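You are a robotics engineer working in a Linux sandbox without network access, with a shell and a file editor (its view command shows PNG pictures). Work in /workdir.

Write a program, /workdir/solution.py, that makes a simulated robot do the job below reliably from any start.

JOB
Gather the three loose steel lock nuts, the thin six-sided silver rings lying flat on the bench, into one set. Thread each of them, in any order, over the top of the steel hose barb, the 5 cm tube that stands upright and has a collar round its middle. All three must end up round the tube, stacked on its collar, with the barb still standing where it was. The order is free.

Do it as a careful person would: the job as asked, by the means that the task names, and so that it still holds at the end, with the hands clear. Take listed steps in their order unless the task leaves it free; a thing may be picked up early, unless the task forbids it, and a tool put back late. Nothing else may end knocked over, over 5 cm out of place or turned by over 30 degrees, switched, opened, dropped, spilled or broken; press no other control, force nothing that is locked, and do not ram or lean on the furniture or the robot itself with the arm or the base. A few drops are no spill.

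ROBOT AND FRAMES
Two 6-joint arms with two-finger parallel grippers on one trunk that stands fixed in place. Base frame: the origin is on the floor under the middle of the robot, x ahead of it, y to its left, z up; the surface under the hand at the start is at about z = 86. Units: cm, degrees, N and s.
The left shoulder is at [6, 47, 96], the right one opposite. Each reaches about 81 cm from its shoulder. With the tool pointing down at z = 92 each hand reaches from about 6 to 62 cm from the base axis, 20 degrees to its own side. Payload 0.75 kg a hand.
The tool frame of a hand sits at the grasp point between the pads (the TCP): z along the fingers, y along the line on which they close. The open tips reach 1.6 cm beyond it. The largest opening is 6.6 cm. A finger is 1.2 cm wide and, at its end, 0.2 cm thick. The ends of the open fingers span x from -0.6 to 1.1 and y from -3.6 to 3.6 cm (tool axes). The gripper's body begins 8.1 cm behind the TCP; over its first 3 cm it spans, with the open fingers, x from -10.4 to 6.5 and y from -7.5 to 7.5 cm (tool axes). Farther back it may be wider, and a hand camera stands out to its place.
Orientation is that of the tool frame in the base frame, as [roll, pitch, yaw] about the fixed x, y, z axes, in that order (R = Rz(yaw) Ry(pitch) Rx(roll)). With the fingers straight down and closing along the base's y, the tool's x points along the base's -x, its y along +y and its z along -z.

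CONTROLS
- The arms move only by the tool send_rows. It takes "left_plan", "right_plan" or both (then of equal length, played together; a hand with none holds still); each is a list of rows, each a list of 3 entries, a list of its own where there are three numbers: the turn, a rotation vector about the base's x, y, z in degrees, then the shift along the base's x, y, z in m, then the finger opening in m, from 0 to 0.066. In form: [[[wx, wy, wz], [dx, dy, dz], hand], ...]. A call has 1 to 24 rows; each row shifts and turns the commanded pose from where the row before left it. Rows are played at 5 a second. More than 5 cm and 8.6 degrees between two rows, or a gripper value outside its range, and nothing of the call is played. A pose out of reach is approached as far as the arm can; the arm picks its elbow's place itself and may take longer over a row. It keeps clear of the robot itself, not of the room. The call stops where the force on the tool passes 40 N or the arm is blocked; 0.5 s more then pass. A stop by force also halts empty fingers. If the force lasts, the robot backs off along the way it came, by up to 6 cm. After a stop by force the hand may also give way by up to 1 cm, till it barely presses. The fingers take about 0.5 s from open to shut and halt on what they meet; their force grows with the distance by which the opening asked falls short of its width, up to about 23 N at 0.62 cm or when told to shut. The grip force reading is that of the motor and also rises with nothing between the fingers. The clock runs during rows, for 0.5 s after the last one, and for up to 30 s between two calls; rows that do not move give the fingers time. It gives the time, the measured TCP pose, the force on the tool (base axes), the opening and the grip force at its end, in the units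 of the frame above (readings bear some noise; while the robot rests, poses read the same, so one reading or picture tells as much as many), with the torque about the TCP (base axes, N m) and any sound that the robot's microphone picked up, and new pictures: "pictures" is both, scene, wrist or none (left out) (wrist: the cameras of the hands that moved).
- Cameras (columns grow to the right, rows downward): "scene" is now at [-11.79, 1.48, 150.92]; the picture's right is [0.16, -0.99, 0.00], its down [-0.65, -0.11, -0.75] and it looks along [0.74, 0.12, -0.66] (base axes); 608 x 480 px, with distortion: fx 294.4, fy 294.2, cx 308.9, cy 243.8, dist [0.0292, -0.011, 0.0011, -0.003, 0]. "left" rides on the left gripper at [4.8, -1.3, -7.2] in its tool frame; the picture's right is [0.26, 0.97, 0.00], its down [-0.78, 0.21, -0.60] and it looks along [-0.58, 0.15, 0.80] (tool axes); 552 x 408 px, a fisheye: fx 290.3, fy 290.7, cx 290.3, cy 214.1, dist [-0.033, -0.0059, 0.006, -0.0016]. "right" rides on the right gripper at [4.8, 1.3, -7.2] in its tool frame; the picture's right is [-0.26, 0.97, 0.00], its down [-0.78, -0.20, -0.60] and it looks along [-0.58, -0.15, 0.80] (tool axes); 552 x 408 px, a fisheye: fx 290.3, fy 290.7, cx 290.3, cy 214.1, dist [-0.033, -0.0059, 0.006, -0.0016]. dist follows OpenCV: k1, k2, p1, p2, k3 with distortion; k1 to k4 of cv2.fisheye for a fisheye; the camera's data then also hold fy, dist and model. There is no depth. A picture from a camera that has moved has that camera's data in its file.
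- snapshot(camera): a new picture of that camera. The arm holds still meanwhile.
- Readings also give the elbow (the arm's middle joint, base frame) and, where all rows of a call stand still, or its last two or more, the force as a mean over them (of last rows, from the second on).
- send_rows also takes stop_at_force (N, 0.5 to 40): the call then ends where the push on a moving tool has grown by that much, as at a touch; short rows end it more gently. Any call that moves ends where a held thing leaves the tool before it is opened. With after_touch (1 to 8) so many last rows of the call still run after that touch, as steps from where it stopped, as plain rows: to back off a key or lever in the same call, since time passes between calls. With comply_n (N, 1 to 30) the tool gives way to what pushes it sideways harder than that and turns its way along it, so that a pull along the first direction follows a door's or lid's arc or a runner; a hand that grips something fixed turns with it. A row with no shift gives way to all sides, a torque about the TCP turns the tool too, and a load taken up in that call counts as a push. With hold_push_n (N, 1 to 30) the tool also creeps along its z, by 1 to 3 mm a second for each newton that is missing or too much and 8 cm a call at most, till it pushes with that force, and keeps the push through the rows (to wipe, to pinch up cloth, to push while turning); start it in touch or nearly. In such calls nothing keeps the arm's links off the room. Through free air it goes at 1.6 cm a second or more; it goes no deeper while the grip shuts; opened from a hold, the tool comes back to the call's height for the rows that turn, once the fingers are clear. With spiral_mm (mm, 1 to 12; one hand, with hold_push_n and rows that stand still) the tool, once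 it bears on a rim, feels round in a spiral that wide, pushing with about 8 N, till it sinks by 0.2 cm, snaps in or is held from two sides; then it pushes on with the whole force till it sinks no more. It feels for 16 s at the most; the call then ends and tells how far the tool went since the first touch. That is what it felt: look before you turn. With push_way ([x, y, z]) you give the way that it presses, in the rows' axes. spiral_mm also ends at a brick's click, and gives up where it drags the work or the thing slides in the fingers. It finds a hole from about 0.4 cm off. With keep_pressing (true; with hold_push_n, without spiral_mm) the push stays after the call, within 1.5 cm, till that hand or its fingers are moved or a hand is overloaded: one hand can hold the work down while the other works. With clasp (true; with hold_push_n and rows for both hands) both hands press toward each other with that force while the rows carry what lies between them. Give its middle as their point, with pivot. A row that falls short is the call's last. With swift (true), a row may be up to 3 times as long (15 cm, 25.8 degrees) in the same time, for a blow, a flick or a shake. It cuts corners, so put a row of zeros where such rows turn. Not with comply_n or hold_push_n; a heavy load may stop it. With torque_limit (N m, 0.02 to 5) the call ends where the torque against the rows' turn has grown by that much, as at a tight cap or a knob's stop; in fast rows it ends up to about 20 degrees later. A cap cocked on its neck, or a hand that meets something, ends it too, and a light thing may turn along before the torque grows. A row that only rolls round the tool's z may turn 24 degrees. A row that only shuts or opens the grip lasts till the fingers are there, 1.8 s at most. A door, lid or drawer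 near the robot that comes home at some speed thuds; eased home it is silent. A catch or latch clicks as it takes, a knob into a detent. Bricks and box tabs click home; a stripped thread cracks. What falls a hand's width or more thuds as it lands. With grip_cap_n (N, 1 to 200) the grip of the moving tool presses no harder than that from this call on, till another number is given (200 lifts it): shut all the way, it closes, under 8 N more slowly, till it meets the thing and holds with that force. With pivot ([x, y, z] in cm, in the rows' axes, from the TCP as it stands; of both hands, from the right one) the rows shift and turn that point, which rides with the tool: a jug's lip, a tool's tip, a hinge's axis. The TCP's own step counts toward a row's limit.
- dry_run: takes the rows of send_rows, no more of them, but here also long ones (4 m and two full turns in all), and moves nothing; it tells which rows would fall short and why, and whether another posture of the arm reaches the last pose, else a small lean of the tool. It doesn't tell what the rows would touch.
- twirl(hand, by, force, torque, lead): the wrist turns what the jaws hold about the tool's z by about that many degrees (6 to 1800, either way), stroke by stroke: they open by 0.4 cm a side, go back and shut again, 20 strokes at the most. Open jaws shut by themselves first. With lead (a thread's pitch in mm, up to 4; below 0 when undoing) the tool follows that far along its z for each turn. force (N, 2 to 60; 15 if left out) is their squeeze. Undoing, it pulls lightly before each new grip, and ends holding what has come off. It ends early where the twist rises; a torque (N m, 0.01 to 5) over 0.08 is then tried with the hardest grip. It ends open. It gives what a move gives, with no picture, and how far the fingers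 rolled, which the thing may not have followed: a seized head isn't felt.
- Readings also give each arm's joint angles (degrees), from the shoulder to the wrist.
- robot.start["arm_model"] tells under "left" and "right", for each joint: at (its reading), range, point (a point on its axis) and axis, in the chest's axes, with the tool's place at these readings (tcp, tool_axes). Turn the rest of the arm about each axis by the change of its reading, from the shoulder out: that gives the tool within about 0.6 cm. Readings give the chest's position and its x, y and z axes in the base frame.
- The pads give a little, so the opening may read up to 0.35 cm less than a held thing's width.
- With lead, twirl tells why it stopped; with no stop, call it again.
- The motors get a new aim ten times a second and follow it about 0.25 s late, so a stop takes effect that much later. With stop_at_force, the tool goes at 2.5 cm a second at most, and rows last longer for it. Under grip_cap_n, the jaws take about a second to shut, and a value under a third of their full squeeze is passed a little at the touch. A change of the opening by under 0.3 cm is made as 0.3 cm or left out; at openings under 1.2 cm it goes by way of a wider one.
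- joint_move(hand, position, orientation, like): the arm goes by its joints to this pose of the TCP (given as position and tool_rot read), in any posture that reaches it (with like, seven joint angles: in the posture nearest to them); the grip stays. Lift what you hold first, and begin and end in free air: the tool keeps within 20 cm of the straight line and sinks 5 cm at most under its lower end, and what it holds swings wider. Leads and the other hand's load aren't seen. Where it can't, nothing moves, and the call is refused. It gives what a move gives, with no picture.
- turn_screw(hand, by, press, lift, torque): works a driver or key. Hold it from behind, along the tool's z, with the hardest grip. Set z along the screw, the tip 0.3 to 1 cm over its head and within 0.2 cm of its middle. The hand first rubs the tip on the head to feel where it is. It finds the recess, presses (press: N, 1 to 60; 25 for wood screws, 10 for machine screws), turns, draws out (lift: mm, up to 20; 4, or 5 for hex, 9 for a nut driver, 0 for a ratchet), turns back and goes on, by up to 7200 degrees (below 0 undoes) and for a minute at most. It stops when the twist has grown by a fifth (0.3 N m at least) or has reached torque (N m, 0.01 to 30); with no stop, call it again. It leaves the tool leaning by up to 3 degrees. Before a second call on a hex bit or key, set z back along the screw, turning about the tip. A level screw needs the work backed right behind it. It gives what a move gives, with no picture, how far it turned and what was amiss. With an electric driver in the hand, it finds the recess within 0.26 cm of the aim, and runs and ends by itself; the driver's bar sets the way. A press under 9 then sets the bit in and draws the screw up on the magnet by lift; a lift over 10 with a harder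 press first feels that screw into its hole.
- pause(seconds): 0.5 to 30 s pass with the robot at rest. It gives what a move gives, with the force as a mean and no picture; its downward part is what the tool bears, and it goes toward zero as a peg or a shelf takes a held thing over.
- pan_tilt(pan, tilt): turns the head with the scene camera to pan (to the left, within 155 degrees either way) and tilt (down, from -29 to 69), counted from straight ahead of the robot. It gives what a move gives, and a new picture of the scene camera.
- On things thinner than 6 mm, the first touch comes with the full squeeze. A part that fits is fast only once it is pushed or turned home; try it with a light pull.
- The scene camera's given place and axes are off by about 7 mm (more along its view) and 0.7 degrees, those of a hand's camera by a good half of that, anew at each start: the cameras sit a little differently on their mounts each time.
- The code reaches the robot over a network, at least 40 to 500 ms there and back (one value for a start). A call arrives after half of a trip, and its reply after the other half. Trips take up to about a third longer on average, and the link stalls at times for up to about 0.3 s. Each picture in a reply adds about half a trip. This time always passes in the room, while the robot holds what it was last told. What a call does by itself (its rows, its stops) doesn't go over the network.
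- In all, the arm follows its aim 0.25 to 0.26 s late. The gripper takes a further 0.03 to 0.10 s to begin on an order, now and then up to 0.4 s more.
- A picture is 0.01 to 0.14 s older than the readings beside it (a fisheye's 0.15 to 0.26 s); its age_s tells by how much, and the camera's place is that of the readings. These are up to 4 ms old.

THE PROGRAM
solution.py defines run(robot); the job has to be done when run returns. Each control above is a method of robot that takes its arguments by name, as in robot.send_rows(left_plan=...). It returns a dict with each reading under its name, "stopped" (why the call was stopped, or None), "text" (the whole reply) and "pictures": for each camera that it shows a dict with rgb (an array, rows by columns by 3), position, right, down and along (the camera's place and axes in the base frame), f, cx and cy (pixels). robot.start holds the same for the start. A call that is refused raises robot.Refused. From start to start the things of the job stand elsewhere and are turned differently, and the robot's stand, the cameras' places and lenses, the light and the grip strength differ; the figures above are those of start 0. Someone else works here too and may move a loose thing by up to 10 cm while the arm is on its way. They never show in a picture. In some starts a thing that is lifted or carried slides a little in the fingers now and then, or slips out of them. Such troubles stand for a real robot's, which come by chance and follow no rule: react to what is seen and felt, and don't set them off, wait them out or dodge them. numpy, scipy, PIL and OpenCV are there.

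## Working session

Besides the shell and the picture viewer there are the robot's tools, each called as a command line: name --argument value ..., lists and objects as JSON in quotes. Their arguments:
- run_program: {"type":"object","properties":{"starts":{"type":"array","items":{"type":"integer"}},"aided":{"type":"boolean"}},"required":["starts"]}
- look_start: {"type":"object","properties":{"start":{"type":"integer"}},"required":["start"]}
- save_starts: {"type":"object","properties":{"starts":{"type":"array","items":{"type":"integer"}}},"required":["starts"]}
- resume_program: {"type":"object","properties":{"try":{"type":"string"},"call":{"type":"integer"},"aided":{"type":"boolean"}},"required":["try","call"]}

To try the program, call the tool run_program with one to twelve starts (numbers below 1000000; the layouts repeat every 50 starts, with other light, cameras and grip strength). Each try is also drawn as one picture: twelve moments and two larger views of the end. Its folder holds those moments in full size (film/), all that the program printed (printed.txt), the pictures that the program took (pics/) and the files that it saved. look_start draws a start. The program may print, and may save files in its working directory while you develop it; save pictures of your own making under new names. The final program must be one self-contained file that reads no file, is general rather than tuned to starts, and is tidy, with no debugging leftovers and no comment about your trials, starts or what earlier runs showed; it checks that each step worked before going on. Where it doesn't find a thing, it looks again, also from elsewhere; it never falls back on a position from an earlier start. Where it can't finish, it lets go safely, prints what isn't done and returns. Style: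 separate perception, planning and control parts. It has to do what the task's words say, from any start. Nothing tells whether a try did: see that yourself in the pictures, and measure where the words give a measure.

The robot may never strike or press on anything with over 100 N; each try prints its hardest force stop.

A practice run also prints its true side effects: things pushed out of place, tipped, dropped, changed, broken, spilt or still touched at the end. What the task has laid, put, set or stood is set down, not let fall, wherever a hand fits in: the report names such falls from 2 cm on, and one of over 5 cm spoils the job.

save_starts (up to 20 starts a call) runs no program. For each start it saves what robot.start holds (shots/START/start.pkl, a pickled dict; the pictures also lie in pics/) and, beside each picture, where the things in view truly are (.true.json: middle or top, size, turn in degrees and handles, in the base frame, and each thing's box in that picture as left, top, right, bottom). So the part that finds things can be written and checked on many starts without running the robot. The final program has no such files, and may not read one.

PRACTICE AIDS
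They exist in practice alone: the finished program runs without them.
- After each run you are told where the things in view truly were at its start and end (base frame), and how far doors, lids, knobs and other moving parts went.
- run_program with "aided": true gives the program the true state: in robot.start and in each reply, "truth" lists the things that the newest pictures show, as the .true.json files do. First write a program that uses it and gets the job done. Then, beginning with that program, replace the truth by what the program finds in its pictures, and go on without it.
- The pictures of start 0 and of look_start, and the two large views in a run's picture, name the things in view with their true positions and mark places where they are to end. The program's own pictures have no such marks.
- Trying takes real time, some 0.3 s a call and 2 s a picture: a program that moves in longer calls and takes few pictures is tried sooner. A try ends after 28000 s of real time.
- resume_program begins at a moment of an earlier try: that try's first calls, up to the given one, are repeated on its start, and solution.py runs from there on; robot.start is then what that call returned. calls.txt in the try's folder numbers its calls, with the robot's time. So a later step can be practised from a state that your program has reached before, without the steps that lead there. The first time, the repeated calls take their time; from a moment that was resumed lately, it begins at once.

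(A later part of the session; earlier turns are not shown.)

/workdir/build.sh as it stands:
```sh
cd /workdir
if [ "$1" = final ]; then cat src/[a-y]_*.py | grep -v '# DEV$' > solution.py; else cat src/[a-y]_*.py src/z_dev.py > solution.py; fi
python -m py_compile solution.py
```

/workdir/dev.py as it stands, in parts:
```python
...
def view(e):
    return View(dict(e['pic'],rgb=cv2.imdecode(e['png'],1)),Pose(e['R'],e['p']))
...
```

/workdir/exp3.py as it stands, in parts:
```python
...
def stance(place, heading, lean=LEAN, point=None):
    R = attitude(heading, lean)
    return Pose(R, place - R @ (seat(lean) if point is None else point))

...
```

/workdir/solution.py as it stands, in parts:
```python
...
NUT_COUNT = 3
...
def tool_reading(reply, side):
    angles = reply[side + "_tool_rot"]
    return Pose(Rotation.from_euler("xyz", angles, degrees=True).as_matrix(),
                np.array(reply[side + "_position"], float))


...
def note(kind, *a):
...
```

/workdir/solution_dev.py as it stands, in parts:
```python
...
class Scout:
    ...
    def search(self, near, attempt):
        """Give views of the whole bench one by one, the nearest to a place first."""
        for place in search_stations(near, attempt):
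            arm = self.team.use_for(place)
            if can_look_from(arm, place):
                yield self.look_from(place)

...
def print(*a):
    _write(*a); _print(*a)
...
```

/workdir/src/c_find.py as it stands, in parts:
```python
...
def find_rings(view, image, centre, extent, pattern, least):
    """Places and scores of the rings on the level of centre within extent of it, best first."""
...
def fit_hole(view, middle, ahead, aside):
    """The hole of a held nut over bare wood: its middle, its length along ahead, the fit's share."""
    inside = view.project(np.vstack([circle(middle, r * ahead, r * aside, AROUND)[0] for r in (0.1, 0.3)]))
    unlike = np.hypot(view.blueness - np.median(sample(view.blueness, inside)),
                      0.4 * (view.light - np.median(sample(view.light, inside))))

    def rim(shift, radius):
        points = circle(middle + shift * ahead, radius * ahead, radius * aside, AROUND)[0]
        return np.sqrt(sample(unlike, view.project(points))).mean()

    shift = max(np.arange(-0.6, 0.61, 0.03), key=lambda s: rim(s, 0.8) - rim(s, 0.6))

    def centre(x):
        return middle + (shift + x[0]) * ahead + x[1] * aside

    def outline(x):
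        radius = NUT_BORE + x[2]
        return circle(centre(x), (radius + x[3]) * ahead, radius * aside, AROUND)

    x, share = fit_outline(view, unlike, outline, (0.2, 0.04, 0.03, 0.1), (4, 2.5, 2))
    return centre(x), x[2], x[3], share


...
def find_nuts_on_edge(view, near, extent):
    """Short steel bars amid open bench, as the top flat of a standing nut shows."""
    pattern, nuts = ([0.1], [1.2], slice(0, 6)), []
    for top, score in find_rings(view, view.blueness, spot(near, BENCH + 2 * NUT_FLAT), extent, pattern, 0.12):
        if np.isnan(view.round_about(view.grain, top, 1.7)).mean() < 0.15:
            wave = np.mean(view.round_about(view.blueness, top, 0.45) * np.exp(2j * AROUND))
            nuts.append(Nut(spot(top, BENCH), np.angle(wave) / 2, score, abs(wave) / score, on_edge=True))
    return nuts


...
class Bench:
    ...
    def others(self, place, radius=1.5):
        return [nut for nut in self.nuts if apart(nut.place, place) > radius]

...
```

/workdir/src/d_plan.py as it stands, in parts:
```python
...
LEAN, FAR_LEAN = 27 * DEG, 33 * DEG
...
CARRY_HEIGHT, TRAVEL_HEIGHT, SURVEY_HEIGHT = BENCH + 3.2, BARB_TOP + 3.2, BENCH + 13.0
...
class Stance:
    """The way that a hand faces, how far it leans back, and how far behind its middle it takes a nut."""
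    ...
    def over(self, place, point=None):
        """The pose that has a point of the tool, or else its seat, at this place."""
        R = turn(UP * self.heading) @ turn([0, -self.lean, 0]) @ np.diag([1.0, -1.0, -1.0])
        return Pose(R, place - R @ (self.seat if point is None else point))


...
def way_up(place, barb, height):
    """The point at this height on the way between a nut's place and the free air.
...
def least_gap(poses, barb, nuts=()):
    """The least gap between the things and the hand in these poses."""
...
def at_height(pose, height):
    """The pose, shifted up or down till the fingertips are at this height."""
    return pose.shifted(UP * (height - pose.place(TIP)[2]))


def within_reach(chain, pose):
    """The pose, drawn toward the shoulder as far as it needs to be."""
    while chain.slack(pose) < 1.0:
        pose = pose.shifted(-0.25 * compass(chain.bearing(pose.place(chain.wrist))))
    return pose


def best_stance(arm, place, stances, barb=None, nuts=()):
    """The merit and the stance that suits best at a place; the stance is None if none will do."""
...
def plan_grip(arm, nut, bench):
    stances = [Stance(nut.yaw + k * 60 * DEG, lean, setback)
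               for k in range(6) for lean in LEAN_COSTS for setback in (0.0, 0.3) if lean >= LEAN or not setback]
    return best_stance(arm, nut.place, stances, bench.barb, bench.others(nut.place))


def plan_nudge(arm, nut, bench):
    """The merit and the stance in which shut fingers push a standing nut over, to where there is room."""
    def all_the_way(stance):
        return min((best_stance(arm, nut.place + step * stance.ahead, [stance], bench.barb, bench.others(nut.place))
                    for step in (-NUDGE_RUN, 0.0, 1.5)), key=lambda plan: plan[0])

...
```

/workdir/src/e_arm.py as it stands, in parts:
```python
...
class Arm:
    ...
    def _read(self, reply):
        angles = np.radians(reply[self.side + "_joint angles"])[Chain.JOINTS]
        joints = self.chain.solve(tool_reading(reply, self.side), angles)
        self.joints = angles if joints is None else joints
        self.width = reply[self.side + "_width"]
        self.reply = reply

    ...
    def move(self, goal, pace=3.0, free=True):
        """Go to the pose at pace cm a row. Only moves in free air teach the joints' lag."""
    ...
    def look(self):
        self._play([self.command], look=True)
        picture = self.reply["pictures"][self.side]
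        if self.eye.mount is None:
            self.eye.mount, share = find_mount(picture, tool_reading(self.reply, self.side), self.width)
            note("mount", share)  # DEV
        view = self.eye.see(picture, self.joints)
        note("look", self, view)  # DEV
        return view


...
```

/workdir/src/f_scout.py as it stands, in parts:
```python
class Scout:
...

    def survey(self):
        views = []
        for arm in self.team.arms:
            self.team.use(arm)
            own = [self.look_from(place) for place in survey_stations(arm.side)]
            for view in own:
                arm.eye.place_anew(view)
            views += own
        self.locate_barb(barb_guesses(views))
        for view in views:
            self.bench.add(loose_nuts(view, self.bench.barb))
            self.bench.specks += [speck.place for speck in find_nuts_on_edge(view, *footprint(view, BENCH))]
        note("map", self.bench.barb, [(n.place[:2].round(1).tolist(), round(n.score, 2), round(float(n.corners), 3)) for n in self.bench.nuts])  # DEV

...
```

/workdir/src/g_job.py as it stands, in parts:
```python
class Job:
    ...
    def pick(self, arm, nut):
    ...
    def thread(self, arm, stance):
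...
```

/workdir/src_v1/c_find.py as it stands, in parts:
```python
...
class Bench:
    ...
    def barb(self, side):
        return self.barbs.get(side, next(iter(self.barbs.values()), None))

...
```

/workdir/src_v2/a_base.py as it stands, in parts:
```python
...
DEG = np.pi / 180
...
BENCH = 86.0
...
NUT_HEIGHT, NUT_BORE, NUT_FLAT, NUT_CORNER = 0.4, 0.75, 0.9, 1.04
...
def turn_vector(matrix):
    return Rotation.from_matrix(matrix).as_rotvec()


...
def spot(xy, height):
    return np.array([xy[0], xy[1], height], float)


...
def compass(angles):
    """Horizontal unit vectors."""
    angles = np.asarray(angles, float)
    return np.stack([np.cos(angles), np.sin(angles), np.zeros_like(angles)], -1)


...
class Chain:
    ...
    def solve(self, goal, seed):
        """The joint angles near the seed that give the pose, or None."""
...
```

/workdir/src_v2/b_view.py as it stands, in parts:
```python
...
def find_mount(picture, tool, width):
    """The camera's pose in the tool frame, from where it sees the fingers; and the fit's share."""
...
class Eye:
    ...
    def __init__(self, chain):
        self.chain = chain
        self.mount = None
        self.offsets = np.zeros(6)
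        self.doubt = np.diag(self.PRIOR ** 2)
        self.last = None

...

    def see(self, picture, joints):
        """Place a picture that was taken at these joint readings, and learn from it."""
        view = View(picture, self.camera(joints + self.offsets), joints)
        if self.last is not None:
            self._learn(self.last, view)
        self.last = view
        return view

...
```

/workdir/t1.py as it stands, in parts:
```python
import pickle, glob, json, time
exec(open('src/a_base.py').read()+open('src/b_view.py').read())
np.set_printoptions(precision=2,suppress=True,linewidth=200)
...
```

```bash
cd /workdir && cat src/g_job.py
```

```text
class Job:
    """The steps of the job. Each checks its outcome and raises Trouble if that is not as meant."""

    TRIES = 36

    def __init__(self, robot):
        self.setbacks = Trouble, robot.Refused
        self.team, self.bench = Team(robot), Bench()
        self.scout = Scout(self.team, self.bench)
        self.grip = None
        self.threaded = self.tries = 0

    def run(self):
        try:
            self.persist(self.team.get_ready, 3)
            self.persist(self.scout.survey, 3)
            self.persist(self.gather, self.TRIES)
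            print("All three nuts are on the barb.")
        except Stuck as reason:
            print(f"Not done: {reason}. {self.threaded} of {NUT_COUNT} nuts were threaded.")
        try:
            self.persist(self.withdraw, 3)
        except Stuck as reason:
            print(f"The hand is not back at its side: {reason}.")

    def persist(self, step, tries):
        for _ in range(tries):
            try:
                return step()
            except self.setbacks as setback:
                print(f"Trying again: {setback}.")
        raise Stuck("too much went wrong")

    def gather(self):
        """Take each nut to the barb, or first to a place from which it can be taken there."""
        self.free_hand()
        while self.threaded < NUT_COUNT or self.scout.strays():
            self.tries += 1
            if self.tries > self.TRIES:
                raise Stuck("too many tries have failed")
            self.scout.search_nut()
            nut = choose_nut(self.team.arm, self.bench)
            self.bench.tried.append(nut.place)
            handle = self.lay_flat if nut.on_edge else self.fetch
            handle(self.team.use(choose_arm(self.team.arms, self.team.arm, nut, self.bench)), nut)
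            self.free_hand()

    def fetch(self, arm, nut):
        self.pick(arm, self.inspect(arm, nut))
        stance = plan_threading(arm, self.grip, self.bench.barb)
        if stance and arm in choose_threaders(self.team.arms, self.bench.barb):
            self.thread(arm, stance)

    def lay_flat(self, arm, nut):
        """Nudge over a nut that has fallen and come to stand on its edge."""
        nut = self.scout.sight_on_edge(nut.place)
        stance = plan_nudge(arm, nut, self.bench)[1]
        if stance is None:
            self.bench.add([nut])
            raise Trouble("there is no room to lay the nut flat")
        behind = nut.place - NUDGE_RUN * stance.ahead
        arm.set_fingers(0.0)
        arm.travel(stance.over(way_up(behind, self.bench.barb, 3.0)))
        for height in (3.0, 0.8):
            arm.settle(stance.over(way_up(behind, self.bench.barb, height)), stance.seat, 0.2)
        arm.move(stance.over(nut.place + UP * 0.8), 0.25, free=False)
        arm.move(stance.over(way_up(nut.place, self.bench.barb, 3.0)), 0.6, free=False)
        self.scout.sight_nut(self.scout.look_from(nut.place + stance.ahead), nut.place + stance.ahead, 3.0)

    def withdraw(self):
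        self.free_hand()
        self.team.arm.park()

    def inspect(self, arm, nut):
        """See from above where the nut now lies and what stands near it."""
        arm.set_fingers(WIDE_OPEN)
        stance = plan_grip(arm, nut, self.bench)[1] or outward(arm, nut.place)
        arm.travel(stance.over(way_up(nut.place, self.bench.barb, 3.5)))
        view = arm.look()
        nut = self.scout.sight_nut(view, nut.place, 3.0)
        self.scout.mind_barb(view, nut.place)
        return nut

    def approach(self, arm, nut):
        """Come down over the nut, steering by pictures. Gives its place and the stance."""
        for _ in range(2):
            stance = plan_grip(arm, nut, self.bench)[1]
            if stance is None:
                raise Trouble("there is no room to grip the nut")
            note("grip", arm.side, nut.place, stance.heading / DEG, stance.lean / DEG, stance.setback, arm.chain.slack(stance.over(nut.place)), clearance(stance, nut.place, self.bench.barb, []))  # DEV
            arm.travel(stance.over(way_up(nut.place, self.bench.barb, 3.5)))
            for height in (3.5, 1.2):
                arm.move(within_reach(arm.chain, stance.over(way_up(nut.place, self.bench.barb, height))), 1.0)
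                nut = self.scout.sight_nut(arm.look(), nut.place, 0.8)
                twist = wrap(nut.yaw - stance.heading, 60 * DEG)
                if abs(twist) > 10 * DEG:
                    break
                stance.heading += 0.6 * twist
            else:
                return nut.place, stance
        raise Trouble("the nut's corners are not to be made out")

    def pick(self, arm, nut):
        self.team.use(arm).set_fingers(GRIP_OPEN)
        place, stance = self.approach(arm, nut)
        arm.settle(stance.over(way_up(place, self.bench.barb, 0.8)), stance.seat, 0.08)
        arm.move(stance.over(place - UP * 0.2), 0.2, free=False)
        arm.ease()
        arm.set_fingers(NUT_FLAT, 0.45)
        arm.set_fingers(0.0, 0.45)
        if not arm.holding:
            raise Trouble("the fingers did not close on the nut's flats")
        self.grip = stance
        self.bench.forget(place)
        arm.move(within_reach(arm.chain, stance.over(way_up(place, self.bench.barb, 1.8))), 0.5, free=False)
        self.check_hold(arm)

    @staticmethod
    def check_hold(arm):
        if not arm.holding:
            raise Trouble("the nut slipped out of the fingers")

    def measure_hold(self, arm, view, stance):
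        """The middle of the held nut's underside in the tool frame."""
        self.check_hold(arm)
        expected = arm.pose.place(stance.seat) + UP * NUT_HEIGHT / 2
        middle, wider, longer, share = fit_hole(view, expected, stance.ahead, stance.aside)
        hole = arm.pose.local(middle - UP * NUT_HEIGHT / 2)
        note("hold", (hole - stance.seat) @ stance.forward, hole[1], wider, longer, share)  # DEV
        if share < 0.55 or longer < -0.14:
            raise Trouble("the nut does not lie level in the fingers")
        return hole

    def carry(self, arm, stance, place, short=0.0):
        """Take the held nut to above a place.

        If there is a free way it goes low, so that it cannot fall far, and stops so much short of it.
        """
        way = plan_carry(arm, stance, place - short * stance.ahead, self.bench.barb)
        note("carry", [pose.place(TIP) for pose in way])  # DEV
        for pose, pace in zip(way, (1.0, 2.0, 2.0)):
            arm.move(pose, pace)
        if not way:
            arm.travel(stance.over(place))

    def thread(self, arm, stance):
        top = self.bench.barb
        self.carry(arm, stance, top - 3.0 * stance.ahead, short=3.0)
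        for least in (0.85, 0.8, 0.75, 0.65, 0.55):
            arm.move(stance.over(top - 3.0 * stance.ahead + UP * 1.2), 1.0)
            before = arm.look()
            expected, top = top, self.scout.sight_barb(before, 2.8)
            if apart(top, expected) > 0.6:
                continue
            hole = self.measure_hold(arm, before, stance)
            rim = arm.pose.place(hole) + UP * NUT_HEIGHT, stance.ahead, stance.aside
            arm.settle(stance.over(top + UP * 0.9, hole), hole, 0.1)
            above = arm.look()
            note("likeness", hold_likeness(before, above, *rim), find_bores(above, top, 0.4))  # DEV
            in_line = hold_likeness(before, above, *rim) > least and find_bores(above, top, 0.4, least=0.3)
            if in_line and self.enter(arm, stance, top, hole):
                return self.seat(arm, stance, top, hole)
        raise Trouble("the nut does not go over the barb")

    def enter(self, arm, stance, top, hole):
        """Lower the nut over the barb's top. True if the top then shows inside the nut, above it."""
        if arm.settle(stance.over(top + UP * 0.4, hole), hole, 0.08, 0.3):
            for depth in (0.2, 0.8):
                arm.move(stance.over(top - UP * depth, hole), 0.2, free=False)
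            view, nut = arm.look(), arm.pose.place(hole)
            self.check_hold(arm)
            note("enter", nut - top, [(p - nut, s) for p, s in find_bores(view, nut, 0.9, 0.2)])  # DEV
            if nut[2] < top[2] - 0.45 and find_bores(view, nut, 0.45, least=0.3):
                return True
        arm.move(stance.over(top + UP * 1.3, hole), 0.4)
        return False

    def seat(self, arm, stance, top, hole):
        """Lead the nut down the tube, leave it on the stack, and see that the barb stands as before."""
        stack = spot(top, COLLAR_TOP + min(self.threaded, NUT_COUNT - 1) * NUT_HEIGHT)
        self.grip = None
        self.threaded += 1
        arm.move(stance.over(stack + UP * 0.55, hole), 0.15, free=False)
        arm.look()  # DEV
        arm.set_fingers(GRIP_OPEN, 0.45)
        arm.move(stance.over(top + UP * 1.3, hole), 0.6)
        self.scout.locate_barb([top])

    def free_hand(self):
        """Set down what the hand still holds, open it and lift it."""
        arm = self.team.arm
        if self.grip and arm.holding:
            self.put_down(arm)
        elif self.grip:
            self.bench.falls.append(spot(arm.pose.place(TIP), BENCH))
            self.bench.add([Nut(self.bench.falls[-1], self.grip.heading)])
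        self.grip = None
        if arm.opening < GRIP_OPEN:
            arm.set_fingers(GRIP_OPEN, 0.45)
        arm.rise()

    def put_down(self, arm):
        place, stance = plan_rest(arm, self.grip, self.team.arms, self.bench)
        self.carry(arm, stance, place)
        arm.move(stance.over(place + UP * 2.2), 1.5)
        arm.move(stance.over(place + UP * 0.8), 0.5)
        arm.move(stance.over(place - UP * 0.1), 0.2, free=False)
        arm.ease()
        self.check_hold(arm)
        self.grip = None
        self.bench.add([Nut(place, stance.heading)])
        arm.set_fingers(GRIP_OPEN, 0.45)
        arm.move(stance.over(place + UP * 2.5), 0.6, free=False)
        self.scout.sight_nut(arm.look(), place, 1.5)


def run(robot):
    Job(robot).run()
```

```bash
cd /workdir && cat dig.sh; for d in runs/020*; do echo "== $d"; cat $d/printed.txt | head -20; tail -1 $d/calls.txt | cut -c1-100; done
```

```text
for d in "$@"; do echo "=== $d"; grep -v "^ *[0-9.]* [rl] [a-z_]* *tip\|LOOK\| seen \|^       bore " $d/notes.txt | sed 's/np.float64//g; s/array//g' | python -c "
import sys,re
for l in sys.stdin: print(re.sub(r'(\d\.\d\d)\d+',r'\1',l.rstrip())[:${W:-330}])"; done
== runs/020_start55
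Trying again: no nut lies where one was expected.
All three nuts are on the barb.
172 323.2 s send_rows
== runs/020_start60
Trying again: no nut lies where one was expected.
Trying again: the right arm was stopped: stopped in row 7 (right hand): the held thing left the tool; the commanded pose is now the measured one.
Trying again: the right arm was stopped: stopped in row 6 (right hand): the held thing left the tool; the commanded pose is now the measured one.
All three nuts are on the barb.
214 414.8 s send_rows
== runs/020_start61
All three nuts are on the barb.
160 301.7 s send_rows
== runs/020_start62
Trying again: no nut lies where one was expected.
All three nuts are on the barb.
194 387.7 s send_rows
== runs/020_start63
Trying again: no nut lies where one was expected.
All three nuts are on the barb.
166 334.0 s send_rows
== runs/020_start65
Trying again: the left arm was stopped: stopped in row 4 (left hand): the held thing left the tool; the commanded pose is now the measured one.
Trying again: the left arm was stopped: stopped in row 5 (left hand): the held thing left the tool; the commanded pose is now the measured one.
All three nuts are on the barb.
209 439.2 s send_rows
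== runs/020_start67
All three nuts are on the barb.
158 284.3 s send_rows
== runs/020_start68
All three nuts are on the barb.
191 398.5 s send_rows
== runs/020_start69
Trying again: no nut lies where one was expected.
All three nuts are on the barb.
173 370.1 s send_rows
== runs/020_start71
Trying again: no nut lies where one was expected.
All three nuts are on the barb.
172 359.4 s send_rows
== runs/020_start73
All three nuts are on the barb.
156 298.0 s send_rows
== runs/020_start74
Trying again: no nut lies where one was expected.
All three nuts are on the barb.
186 347.2 s send_rows
```

```bash
cd /workdir && cat t20.py | head -30; python t20.py runs/020* 2>&1 | tail -40; python t26.py runs/020* 2>&1 | tail -30
```

```text
from dev import *
import re
for d in sys.argv[1:]:
  L=load(d); out=[]
  for k,e in enumerate(L):
    if e['who'] in('thread','enter','seat'):
        N=sorted([t for t in e['truth'] if 'nut' in t['name']],key=lambda t:-t['centre'][2]); B=[t for t in e['truth'] if 'barb' in t['name']]
        if N and B: out.append(f"{e['who'][0]}{k}:{N[0]['tilt']}/{B[0]['tilt']}"+(f" z{N[0]['centre'][2]:.1f} d{apart(N[0]['centre'],B[0]['centre']):.1f}" if e['who']!='thread' else ''))
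  print(d[5:],' '.join(out))
  try: T=[re.sub(r'\[.*?\]','',l).split() for l in open(d+'/notes.txt') if l.startswith('       bore')]; print('   bore score min',sorted(round(float(t[1]),2) for t in T)[:6],'share',sorted(round(float(t[2]),2) for t in T)[:6])
  except FileNotFoundError: pass
020_start55 t25:0/0 t26:0/0 e27:0/0 z90.4 d0.1 s28:0/0 z88.9 d0.1 t34:0/0 t35:0/0 e36:0/0 z90.1 d0.1 s37:0/0 z89.3 d0.1 t43:1/0 t44:1/0 e45:1/1 z90.4 d0.1 s46:1/1 z89.9 d0.1
   bore score min [1.16, 1.16, 1.3, 1.36, 1.38, 1.39] share [1.0, 1.0, 1.0, 1.0, 1.0, 1.0]
020_start60 t21:0/0 t22:0/0 t23:0/0 e24:1/0 z90.3 d0.1 s25:1/0 z89.0 d0.1 t38:0/0 t39:0/0 e40:1/0 z90.5 d0.0 s41:0/0 z89.6 d0.1 t47:0/0 t53:0/0 t54:0/0 e55:0/0 z90.4 d0.1 s56:0/0 z89.9 d0.0
   bore score min [0.78, 0.89, 0.97, 1.07, 1.09, 1.1] share [1.0, 1.0, 1.0, 1.0, 1.0, 1.0]
020_start61 t21:0/0 t22:0/0 e23:0/0 z90.4 d0.0 s24:0/0 z89.0 d0.1 t30:1/0 t31:1/0 e32:1/0 z90.3 d0.1 s33:1/0 z89.4 d0.0 t39:1/0 t40:1/0 t41:1/0 e42:1/0 z90.4 d0.1 s43:1/0 z89.8 d0.1
   bore score min [0.85, 0.9, 0.92, 1.12, 1.14, 1.16] share [1.0, 1.0, 1.0, 1.0, 1.0, 1.0]
020_start62 t21:1/0 t22:1/0 e23:1/0 z90.4 d0.1 s24:1/0 z89.1 d0.1 t30:0/0 t31:0/0 e32:1/0 z90.4 d0.0 s33:1/0 z89.4 d0.2 t45:1/0 t46:0/0 e47:1/0 z90.4 d0.1 s48:1/0 z89.8 d0.0
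   bore score min [0.98, 1.06, 1.24, 1.29, 1.37, 1.39] share [1.0, 1.0, 1.0, 1.0, 1.0, 1.0]
020_start63 t23:1/0 t24:1/0 e25:1/0 z90.3 d0.1 s26:1/1 z89.0 d0.2 t32:1/0 t33:1/0 t34:1/0 e35:1/0 z90.2 d0.1 s36:1/0 z89.1 d0.2 t42:0/0 t43:0/0 e44:1/1 z90.2 d0.1 s45:1/0 z89.6 d0.1
   bore score min [0.53, 0.55, 0.63, 0.68, 0.86, 1.16] share [0.92, 0.96, 0.96, 0.98, 1.0, 1.0]
020_start65 t21:0/0 t22:0/0 e23:0/0 z90.3 d0.1 s24:0/0 z89.0 d0.1 t30:0/0 t31:0/0 e32:0/1 z90.2 d0.1 s33:1/0 z89.3 d0.1 t42:0/0 t43:0/0 t49:1/0 t50:1/0 e51:1/0 z90.5 d0.0 s52:1/0 z89.8 d0.0
   bore score min [1.05, 1.19, 1.2, 1.23, 1.26, 1.7] share [1.0, 1.0, 1.0, 1.0, 1.0, 1.0]
020_start67 t21:1/0 t22:1/0 e23:1/0 z90.4 d0.1 s24:1/0 z88.8 d0.1 t30:0/0 t31:0/0 e32:0/0 z90.4 d0.1 s33:1/0 z89.6 d0.1 t39:0/0 t40:0/0 e41:0/0 z90.6 d0.0 s42:0/0 z90.2 d0.1
   bore score min [0.8, 0.83, 0.85, 0.88, 1.36, 1.44] share [0.94, 0.96, 1.0, 1.0, 1.0, 1.0]
020_start68 t21:1/0 t22:0/0 e23:1/4 z91.3 d0.1 t24:1/0 t25:1/0 e26:1/0 z90.3 d0.0 s27:1/0 z88.9 d0.1 t33:1/0 t34:1/0 e35:1/1 z90.8 d0.1 t36:1/0 t37:1/0 e38:0/1 z90.6 d0.1 s39:1/0 z89.7 d0.1 t47:0/0 t48:0/0 e49:0/1 z90.2 d0.1 s50:1/1 z89.8 d0.1
   bore score min [0.79, 0.82, 0.88, 0.91, 0.93, 0.98] share [0.92, 1.0, 1.0, 1.0, 1.0, 1.0]
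020_start69 t27:0/0 t28:0/0 e29:0/1 z90.5 d0.2 s30:0/0 z88.9 d0.0 t36:1/0 t37:1/0 e38:0/0 z90.3 d0.1 s39:1/0 z89.5 d0.1 t46:1/0 t47:1/0 e48:1/1 z90.5 d0.2 s49:1/1 z89.6 d0.2
   bore score min [0.95, 1.01, 1.05, 1.34, 1.35, 1.38] share [1.0, 1.0, 1.0, 1.0, 1.0, 1.0]
020_start71 t23:0/0 t24:0/0 e25:0/0 z90.3 d0.1 s26:0/0 z89.0 d0.0 t32:1/0 t33:1/0 e34:0/0 z90.5 d0.0 s35:0/0 z89.4 d0.1 t41:1/0 t42:0/0 e43:0/1 z90.3 d0.1 s44:0/0 z89.8 d0.0
   bore score min [0.64, 0.7, 0.71, 0.74, 0.91, 1.11] share [1.0, 1.0, 1.0, 1.0, 1.0, 1.0]
020_start73 t21:0/0 t22:0/0 e23:0/0 z90.4 d0.1 s24:0/0 z89.1 d0.1 t30:0/0 t31:1/0 e32:1/0 z90.3 d0.0 s33:1/0 z89.4 d0.1 t39:1/0 t40:1/0 t41:0/0 e42:1/0 z90.3 d0.1 s43:1/0 z89.7 d0.2
   bore score min [0.94, 1.07, 1.09, 1.13, 1.13, 1.14] share [1.0, 1.0, 1.0, 1.0, 1.0, 1.0]
020_start74 t21:0/0 t22:0/0 t23:1/0 t24:1/0 e25:1/1 z90.3 d0.2 s26:1/1 z89.0 d0.2 t32:0/0 t33:0/0 e34:5/5 z91.3 d0.2 t35:5/0 t36:5/0 e37:6/2 z90.4 d0.1 s38:6/1 z89.3 d0.1 t44:1/0 t45:0/0 t46:1/0 e47:1/1 z90.4 d0.1 s48:1/0 z89.9 d0.1
   bore score min [0.44, 0.48, 0.74, 0.9, 0.93, 0.93] share [0.92, 0.92, 0.97, 0.98, 1.0, 1.0]
adrift 0 1028 rms miss [0.1  0.09 0.14] z range [-0.44 -0.31  0.4   0.85] q [0.16 0.22 0.3  0.23 0.28 0.32]
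adrift 1 90 rms miss [0.07 0.06 0.11] z range [-0.36 -0.21  0.27  0.3 ] q [0.11 0.17 0.22 0.24 0.22 0.3 ]
```

```bash
cd /workdir && grep -h "^ *mount" runs/0*/notes.txt | awk '{printf "%.2f\n",$2}' | sort -n | uniq -c | head -30; cat > lint.py <<'EOF'
import ast,sys,collections,re
src=open('solution.py').read(); T=ast.parse(src)
loads=collections.Counter()
for n in ast.walk(T):
    if isinstance(n,ast.Name) and isinstance(n.ctx,ast.Load): loads[n.id]+=1
    if isinstance(n,ast.Attribute) and isinstance(n.ctx,ast.Load): loads[n.attr]+=1
for n in ast.walk(T):
    if isinstance(n,(ast.FunctionDef,ast.ClassDef)) and not loads[n.name] and not n.name.startswith('__'): print('unused def',n.name,n.lineno)
    if isinstance(n,ast.Attribute) and isinstance(n.ctx,ast.Store) and not loads[n.attr]: print('unused attr',n.attr,n.lineno)
    if isinstance(n,(ast.Import,ast.ImportFrom)):
        for a in n.names:
            if not loads[a.asname or a.name]: print('unused import',a.name)
    if isinstance(n,ast.FunctionDef):
        L={m.id for m in ast.walk(n) if isinstance(m,ast.Name) and isinstance(m.ctx,ast.Load)}
        for m in ast.walk(n):
            if isinstance(m,ast.Name) and isinstance(m.ctx,ast.Store) and m.id not in L and m.id!='_': print('unused local',m.id,m.lineno)
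        for a in n.args.args:
            if a.arg not in L and a.arg!='self': print('unused arg',a.arg,n.name)
for n in T.body+[m for c in T.body if isinstance(c,ast.ClassDef) for m in c.body]:
    if isinstance(n,(ast.Assign,ast.AnnAssign)):
        for m in ast.walk(n):
            if isinstance(m,ast.Name) and isinstance(m.ctx,ast.Store) and not loads[m.id]: print('unused const',m.id)
import builtins
defined={m.id for m in ast.walk(T) if isinstance(m,ast.Name) and isinstance(m.ctx,ast.Store)}|{n.name for n in ast.walk(T) if isinstance(n,(ast.FunctionDef,ast.ClassDef,ast.ExceptHandler))}|{a.arg for a in ast.walk(T) if isinstance(a,ast.arg)}|{a.asname or a.name for a in ast.walk(T) if isinstance(a,ast.alias)}|set(dir(builtins))
for m in ast.walk(T):
    if isinstance(m,ast.Name) and m.id not in defined: print('undefined',m.id,m.lineno)
for i,l in enumerate(src.splitlines(),1):
    if len(l)>110: print('long',i,len(l))
    if re.search(r'DEV|truth|note\(|open\(|pickle',l): print('dev?',i,l)
print(len(src.splitlines()),'lines')
EOF
cp solution.py solution_dev.py; sh build.sh final; python lint.py
```

```text
      2 0.75
      5 0.76
      1 0.77
      5 0.78
      3 0.79
      1 0.81
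      2 0.86
      1 0.88
      1 0.89
      1 0.94
      1 0.96
     13 0.97
      4 0.98
     15 0.99
      7 1.00
unused local share 953
unused local wider 1236
long 165 111
long 524 111
long 662 112
long 700 113
long 707 116
long 719 117
long 729 115
long 861 111
long 869 111
long 1202 111
1322 lines
```

```bash
cd /workdir && for d in runs/0*; do [ -f $d/notes.txt ] && echo $d $(grep -h "^ *mount" $d/notes.txt | awk '{printf "%.2f ",$2}'); done | grep " 0\.\| 1\."; cat dev.py
```

```text
runs/013_start52 0.97 0.99
runs/013_start60 0.97 0.97
runs/013_start66 0.76 0.79
runs/013_start70 0.78 0.78
runs/013_start76 0.86 0.77
runs/013_start79 1.00 1.00
runs/014_start52 0.97 0.99
runs/014_start64 0.98 0.97
runs/014_start75 0.75 0.75
runs/014_start76 0.86 0.78
runs/018_start52 0.97 0.99
runs/019_start51 0.94 0.79
runs/019_start52 0.96 0.99
runs/019_start53 0.99 0.99
runs/019_start54 0.78 0.78
runs/019_start55 0.76 0.88
runs/019_start58 0.81 0.79
runs/019_start59 0.99 0.99
runs/019_start75 0.76 0.76
runs/020_start55 0.76 0.89
runs/020_start60 0.97 0.98
runs/020_start61 0.99 0.98
runs/020_start62 0.97 1.00
runs/020_start63 0.99 0.97
runs/020_start65 0.99 0.97
runs/020_start67 0.97 1.00
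runs/020_start68 1.00 0.99
runs/020_start69 1.00 0.99
runs/020_start71 0.99 0.98
runs/020_start73 0.99 1.00
runs/020_start74 0.97 0.97
import pickle, glob, json, time, sys
exec(''.join(open(f).read() for f in sorted(glob.glob('/workdir/src/[a-y]_*.py'))))
np.set_printoptions(precision=2,suppress=True,linewidth=220)
def loadpic(path):
    p=json.load(open(path.replace('.png','.json'))); p['rgb']=cv2.imread(path)[...,::-1].copy(); return p
def ppose(p): return Pose(squared_up([p[k] for k in('right','down','along')]),np.array(p['position']))
def grid(A,n,out):
    A=list(A)
    while len(A)%n: A.append(A[0]*0)
    cv2.imwrite(out,np.vstack([np.hstack(A[k:k+n]) for k in range(0,len(A),n)]))
def tile(v,p,half,cells,txt=''):
    im=v.from_above(v.rgb,p,cells,half/cells,0)[...,::-1].clip(0,255).astype(np.uint8).copy()
    for k,l in enumerate(txt.split('\n')): cv2.putText(im,l,(0,10+11*k),0,.35,(0,255,255))
    return im
def load(run):
    d=run if '/' in str(run) else glob.glob(f'/workdir/runs/{int(run):03d}_*')[0]; L=pickle.load(open(d+'/log.pkl','rb'))
    for k,e in enumerate(L): e['run']=d.rstrip('/').split('/')[-1].replace('_start','/')+f':{k}'
    return L
def view(e):
    return View(dict(e['pic'],rgb=cv2.imdecode(e['png'],1)),Pose(e['R'],e['p']))
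def toolof(e): return Pose(e['R'],e['p'])@Pose(*e['mount']).inverse()
def zoom(v,p,r=50,s=2,txt=''):
    u=v.project(p); M=np.float32([[s,0,-(u[0]-r)*s+(s-1)/2],[0,s,-(u[1]-r)*s+(s-1)/2]])
    im=cv2.warpAffine(v.rgb[...,::-1].astype(np.uint8),M,(int(2*r*s),int(2*r*s)),flags=cv2.INTER_CUBIC)
    for k,l in enumerate(txt.split('\n')): cv2.putText(im,l,(0,10+11*k),0,.38,(0,255,255))
    return im
def note(*a): pass
```

```bash
cd /workdir && cp -r src src_v3 && python - <<'EOF'
def sub(f,a,b):
    s=open('src/'+f).read(); assert s.count(a)==1,(f,a,s.count(a)); open('src/'+f,'w').write(s.replace(a,b))
sub('b_view.py','''        self.mount = None
''','''        self.mount, self.mount_share = None, -1.0
''')
sub('b_view.py','''    def see(self, picture, joints):
''','''    def fit_mount(self, picture, tool, width):
        """Find the camera's place on the hand, anew in each picture till the fingers have shown plainly."""
        if self.mount_share < 0.6:
            mount, share = find_mount(picture, tool, width)
            note("mount", share)  # DEV
            if share > self.mount_share:
                self.mount, self.mount_share = mount, share

    def see(self, picture, joints):
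''')
sub('e_arm.py','''        if self.eye.mount is None:
            self.eye.mount, share = find_mount(picture, tool_reading(self.reply, self.side), self.width)
            note("mount", share)  # DEV
''','''        self.eye.fit_mount(picture, tool_reading(self.reply, self.side), self.width)
''')
sub('c_find.py','''    """The hole of a held nut over bare wood: its middle, its length along ahead, the fit's share."""''','''    """The hole of a held nut over bare wood: its middle, its stretch along ahead, the fit's share."""''')
sub('c_find.py','return centre(x), x[2], x[3], share','return centre(x), x[3], share')
sub('g_job.py','middle, wider, longer, share = fit_hole','middle, stretch, share = fit_hole')
sub('g_job.py','hole[1], wider, longer, share)','hole[1], stretch, share)')
sub('g_job.py','share < 0.55 or longer < -0.14','share < 0.55 or stretch < -0.14')
sub('g_job.py','''f"Not done: {reason}. {self.threaded} of {NUT_COUNT} nuts were threaded."''','''f"Not done: {reason}. {self.threaded} of {NUT_COUNT} nuts were seen to go onto the barb."''')
EOF
sh build.sh final; python lint.py; python - <<'EOF'
for i,l in enumerate(open('/workdir/solution.py'),1):
    if len(l.rstrip('\n'))>110: print(i,l,end='')
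EOF
```

```text
long 165 111
long 531 111
long 669 112
long 707 113
long 714 116
long 726 117
long 736 115
long 868 111
long 876 111
long 1208 111
1328 lines
165         joints = self.solve(goal, [self.sense * bearing, 20 * DEG, 80 * DEG, 0.0, 70 * DEG, self.sense * roll])
531     for top, score in find_rings(view, view.blueness, spot(near, BENCH + 2 * NUT_FLAT), extent, pattern, 0.12):
669     return least_gap([stance.over(way_up(place, barb, height)) for height in (0, 0.5, 1, 1.5, 2.2)], barb, nuts)
707                for k in range(6) for lean in LEAN_COSTS for setback in (0.0, 0.3) if lean >= LEAN or not setback]
714         return min((best_stance(arm, nut.place + step * stance.ahead, [stance], bench.barb, bench.others(nut.place))
726     first, last = (within_reach(arm.chain, at_height(pose, CARRY_HEIGHT)) for pose in (arm.pose, stance.over(place)))
736     turns = [at_height(stance.over(barb + 10.5 * way), CARRY_HEIGHT) for way in compass(np.arange(12) * np.pi / 6)]
868         self._read(self.robot.joint_move(hand=self.side, position=pose.t.tolist(), orientation=angles.tolist(),
876         rows = [[(turn_vector(b.R @ a.R.T) / DEG).tolist(), ((b.t - a.t) / 100).tolist(), float(opening / 100)]
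1208                 arm.move(within_reach(arm.chain, stance.over(way_up(nut.place, self.bench.barb, height))), 1.0)
```

```bash
cd /workdir && python - <<'EOF'
def sub(f,a,b):
    s=open('src/'+f).read(); assert s.count(a)==1,(f,a,s.count(a)); open('src/'+f,'w').write(s.replace(a,b))
sub('a_base.py','''        joints = self.solve(goal, [self.sense * bearing, 20 * DEG, 80 * DEG, 0.0, 70 * DEG, self.sense * roll])
''','''        seed = [self.sense * bearing, 20 * DEG, 80 * DEG, 0.0, 70 * DEG, self.sense * roll]
        joints = self.solve(goal, seed)
''')
sub('c_find.py','''    pattern, nuts = ([0.1], [1.2], slice(0, 6)), []
    for top, score in find_rings(view, view.blueness, spot(near, BENCH + 2 * NUT_FLAT), extent, pattern, 0.12):
''','''    centre, pattern, nuts = spot(near, BENCH + 2 * NUT_FLAT), ([0.1], [1.2], slice(0, 6)), []
    for top, score in find_rings(view, view.blueness, centre, extent, pattern, 0.12):
''')
sub('d_plan.py','''    return least_gap([stance.over(way_up(place, barb, height)) for height in (0, 0.5, 1, 1.5, 2.2)], barb, nuts)
''','''    poses = [stance.over(way_up(place, barb, height)) for height in (0, 0.5, 1, 1.5, 2.2)]
    return least_gap(poses, barb, nuts)
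''')
sub('d_plan.py','''    stances = [Stance(nut.yaw + k * 60 * DEG, lean, setback)
               for k in range(6) for lean in LEAN_COSTS for setback in (0.0, 0.3) if lean >= LEAN or not setback]
''','''    """The merit and the stance in which this arm best takes a nut by two of its flats."""
    stances = [Stance(nut.yaw + k * 60 * DEG, lean, setback)
               for k in range(6) for lean in LEAN_COSTS for setback in (0.0, 0.3)
               if lean >= LEAN or not setback]
''')
sub('d_plan.py','''    def all_the_way(stance):
        return min((best_stance(arm, nut.place + step * stance.ahead, [stance], bench.barb, bench.others(nut.place))
''','''    others = bench.others(nut.place)

    def all_the_way(stance):
        return min((best_stance(arm, nut.place + step * stance.ahead, [stance], bench.barb, others)
''')
sub('d_plan.py','''    first, last = (within_reach(arm.chain, at_height(pose, CARRY_HEIGHT)) for pose in (arm.pose, stance.over(place)))
''','''    first, last = (within_reach(arm.chain, at_height(pose, CARRY_HEIGHT))
                   for pose in (arm.pose, stance.over(place)))
''')
sub('d_plan.py','''    turns = [at_height(stance.over(barb + 10.5 * way), CARRY_HEIGHT) for way in compass(np.arange(12) * np.pi / 6)]
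''','''    turns = [at_height(stance.over(barb + 10.5 * way), CARRY_HEIGHT)
             for way in compass(np.arange(12) * np.pi / 6)]
''')
sub('e_arm.py','''        self._read(self.robot.joint_move(hand=self.side, position=pose.t.tolist(), orientation=angles.tolist(),
                                         like=self.reply[self.side + "_joint angles"]))
''','''        self._read(self.robot.joint_move(hand=self.side, like=self.reply[self.side + "_joint angles"],
                                         position=pose.t.tolist(), orientation=angles.tolist()))
''')
sub('e_arm.py','''        rows = [[(turn_vector(b.R @ a.R.T) / DEG).tolist(), ((b.t - a.t) / 100).tolist(), float(opening / 100)]
                for a, b, opening in zip(poses, poses[1:], openings)]
''','''        rows = [[(turn_vector(b.R @ a.R.T) / DEG).tolist(), ((b.t - a.t) / 100).tolist(), float(gap / 100)]
                for a, b, gap in zip(poses, poses[1:], openings)]
''')
sub('g_job.py','''                arm.move(within_reach(arm.chain, stance.over(way_up(nut.place, self.bench.barb, height))), 1.0)
''','''                above = stance.over(way_up(nut.place, self.bench.barb, height))
                arm.move(within_reach(arm.chain, above), 1.0)
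''')
sub('g_job.py','''    def pick(self, arm, nut):
''','''    def pick(self, arm, nut):
        """Set the fingertips on the bench at the nut's flats, shut them gently and lift it a little."""
''')
sub('g_job.py','''    def thread(self, arm, stance):
''','''    def thread(self, arm, stance):
        """Sight the barb and the held nut's hole in one picture, bring them in line and go down."""
''')
sub('f_scout.py','''    def survey(self):
''','''    def survey(self):
        """Let each arm look over its half of the bench, and note where the barb and the nuts are."""
''')
EOF
sh build.sh final; python lint.py; sed -n 225,240p solution.py; grep -n "^class \|^# ---" solution.py
```

```text
1340 lines

    @cached_property
    def blueness(self):
        return blurred(np.log((self.rgb[..., 2] + 10) / (self.rgb[..., 0] + 10)), 0.7)

    @cached_property
    def grain(self):
        """The fine pattern of the wood; NaN on the fingers and in burnt-out glare."""
        grey = blurred(self.rgb.mean(2), 1.5)
        usable = ((grey > 0.4 * np.percentile(grey, 70)) & (grey < 245)).astype(np.uint8)
        usable = cv2.erode(usable, np.ones((11, 11), np.uint8), borderValue=0)
        grain = np.clip(blurred(self.raw_light, 0.8) - blurred(self.raw_light, 3.0), -0.04, 0.04)
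        return np.where(usable, grain, np.float32("nan"))


def blurred(image, sigma):
32:class Trouble(Exception):
36:class Stuck(Exception):
40:# ------------------------------------------------------------------------------------ geometry
82:class Pose:
108:class Chain:
175:# ---------------------------------------------------------------------------------- perception
180:class View:
347:class Eye:
492:class Nut:
560:class Bench:
594:# ------------------------------------------------------------------------------------ planning
604:class Stance:
832:# ------------------------------------------------------------------------------------- control
834:class Arm:
972:class Team:
998:class Scout:
1126:class Job:
```

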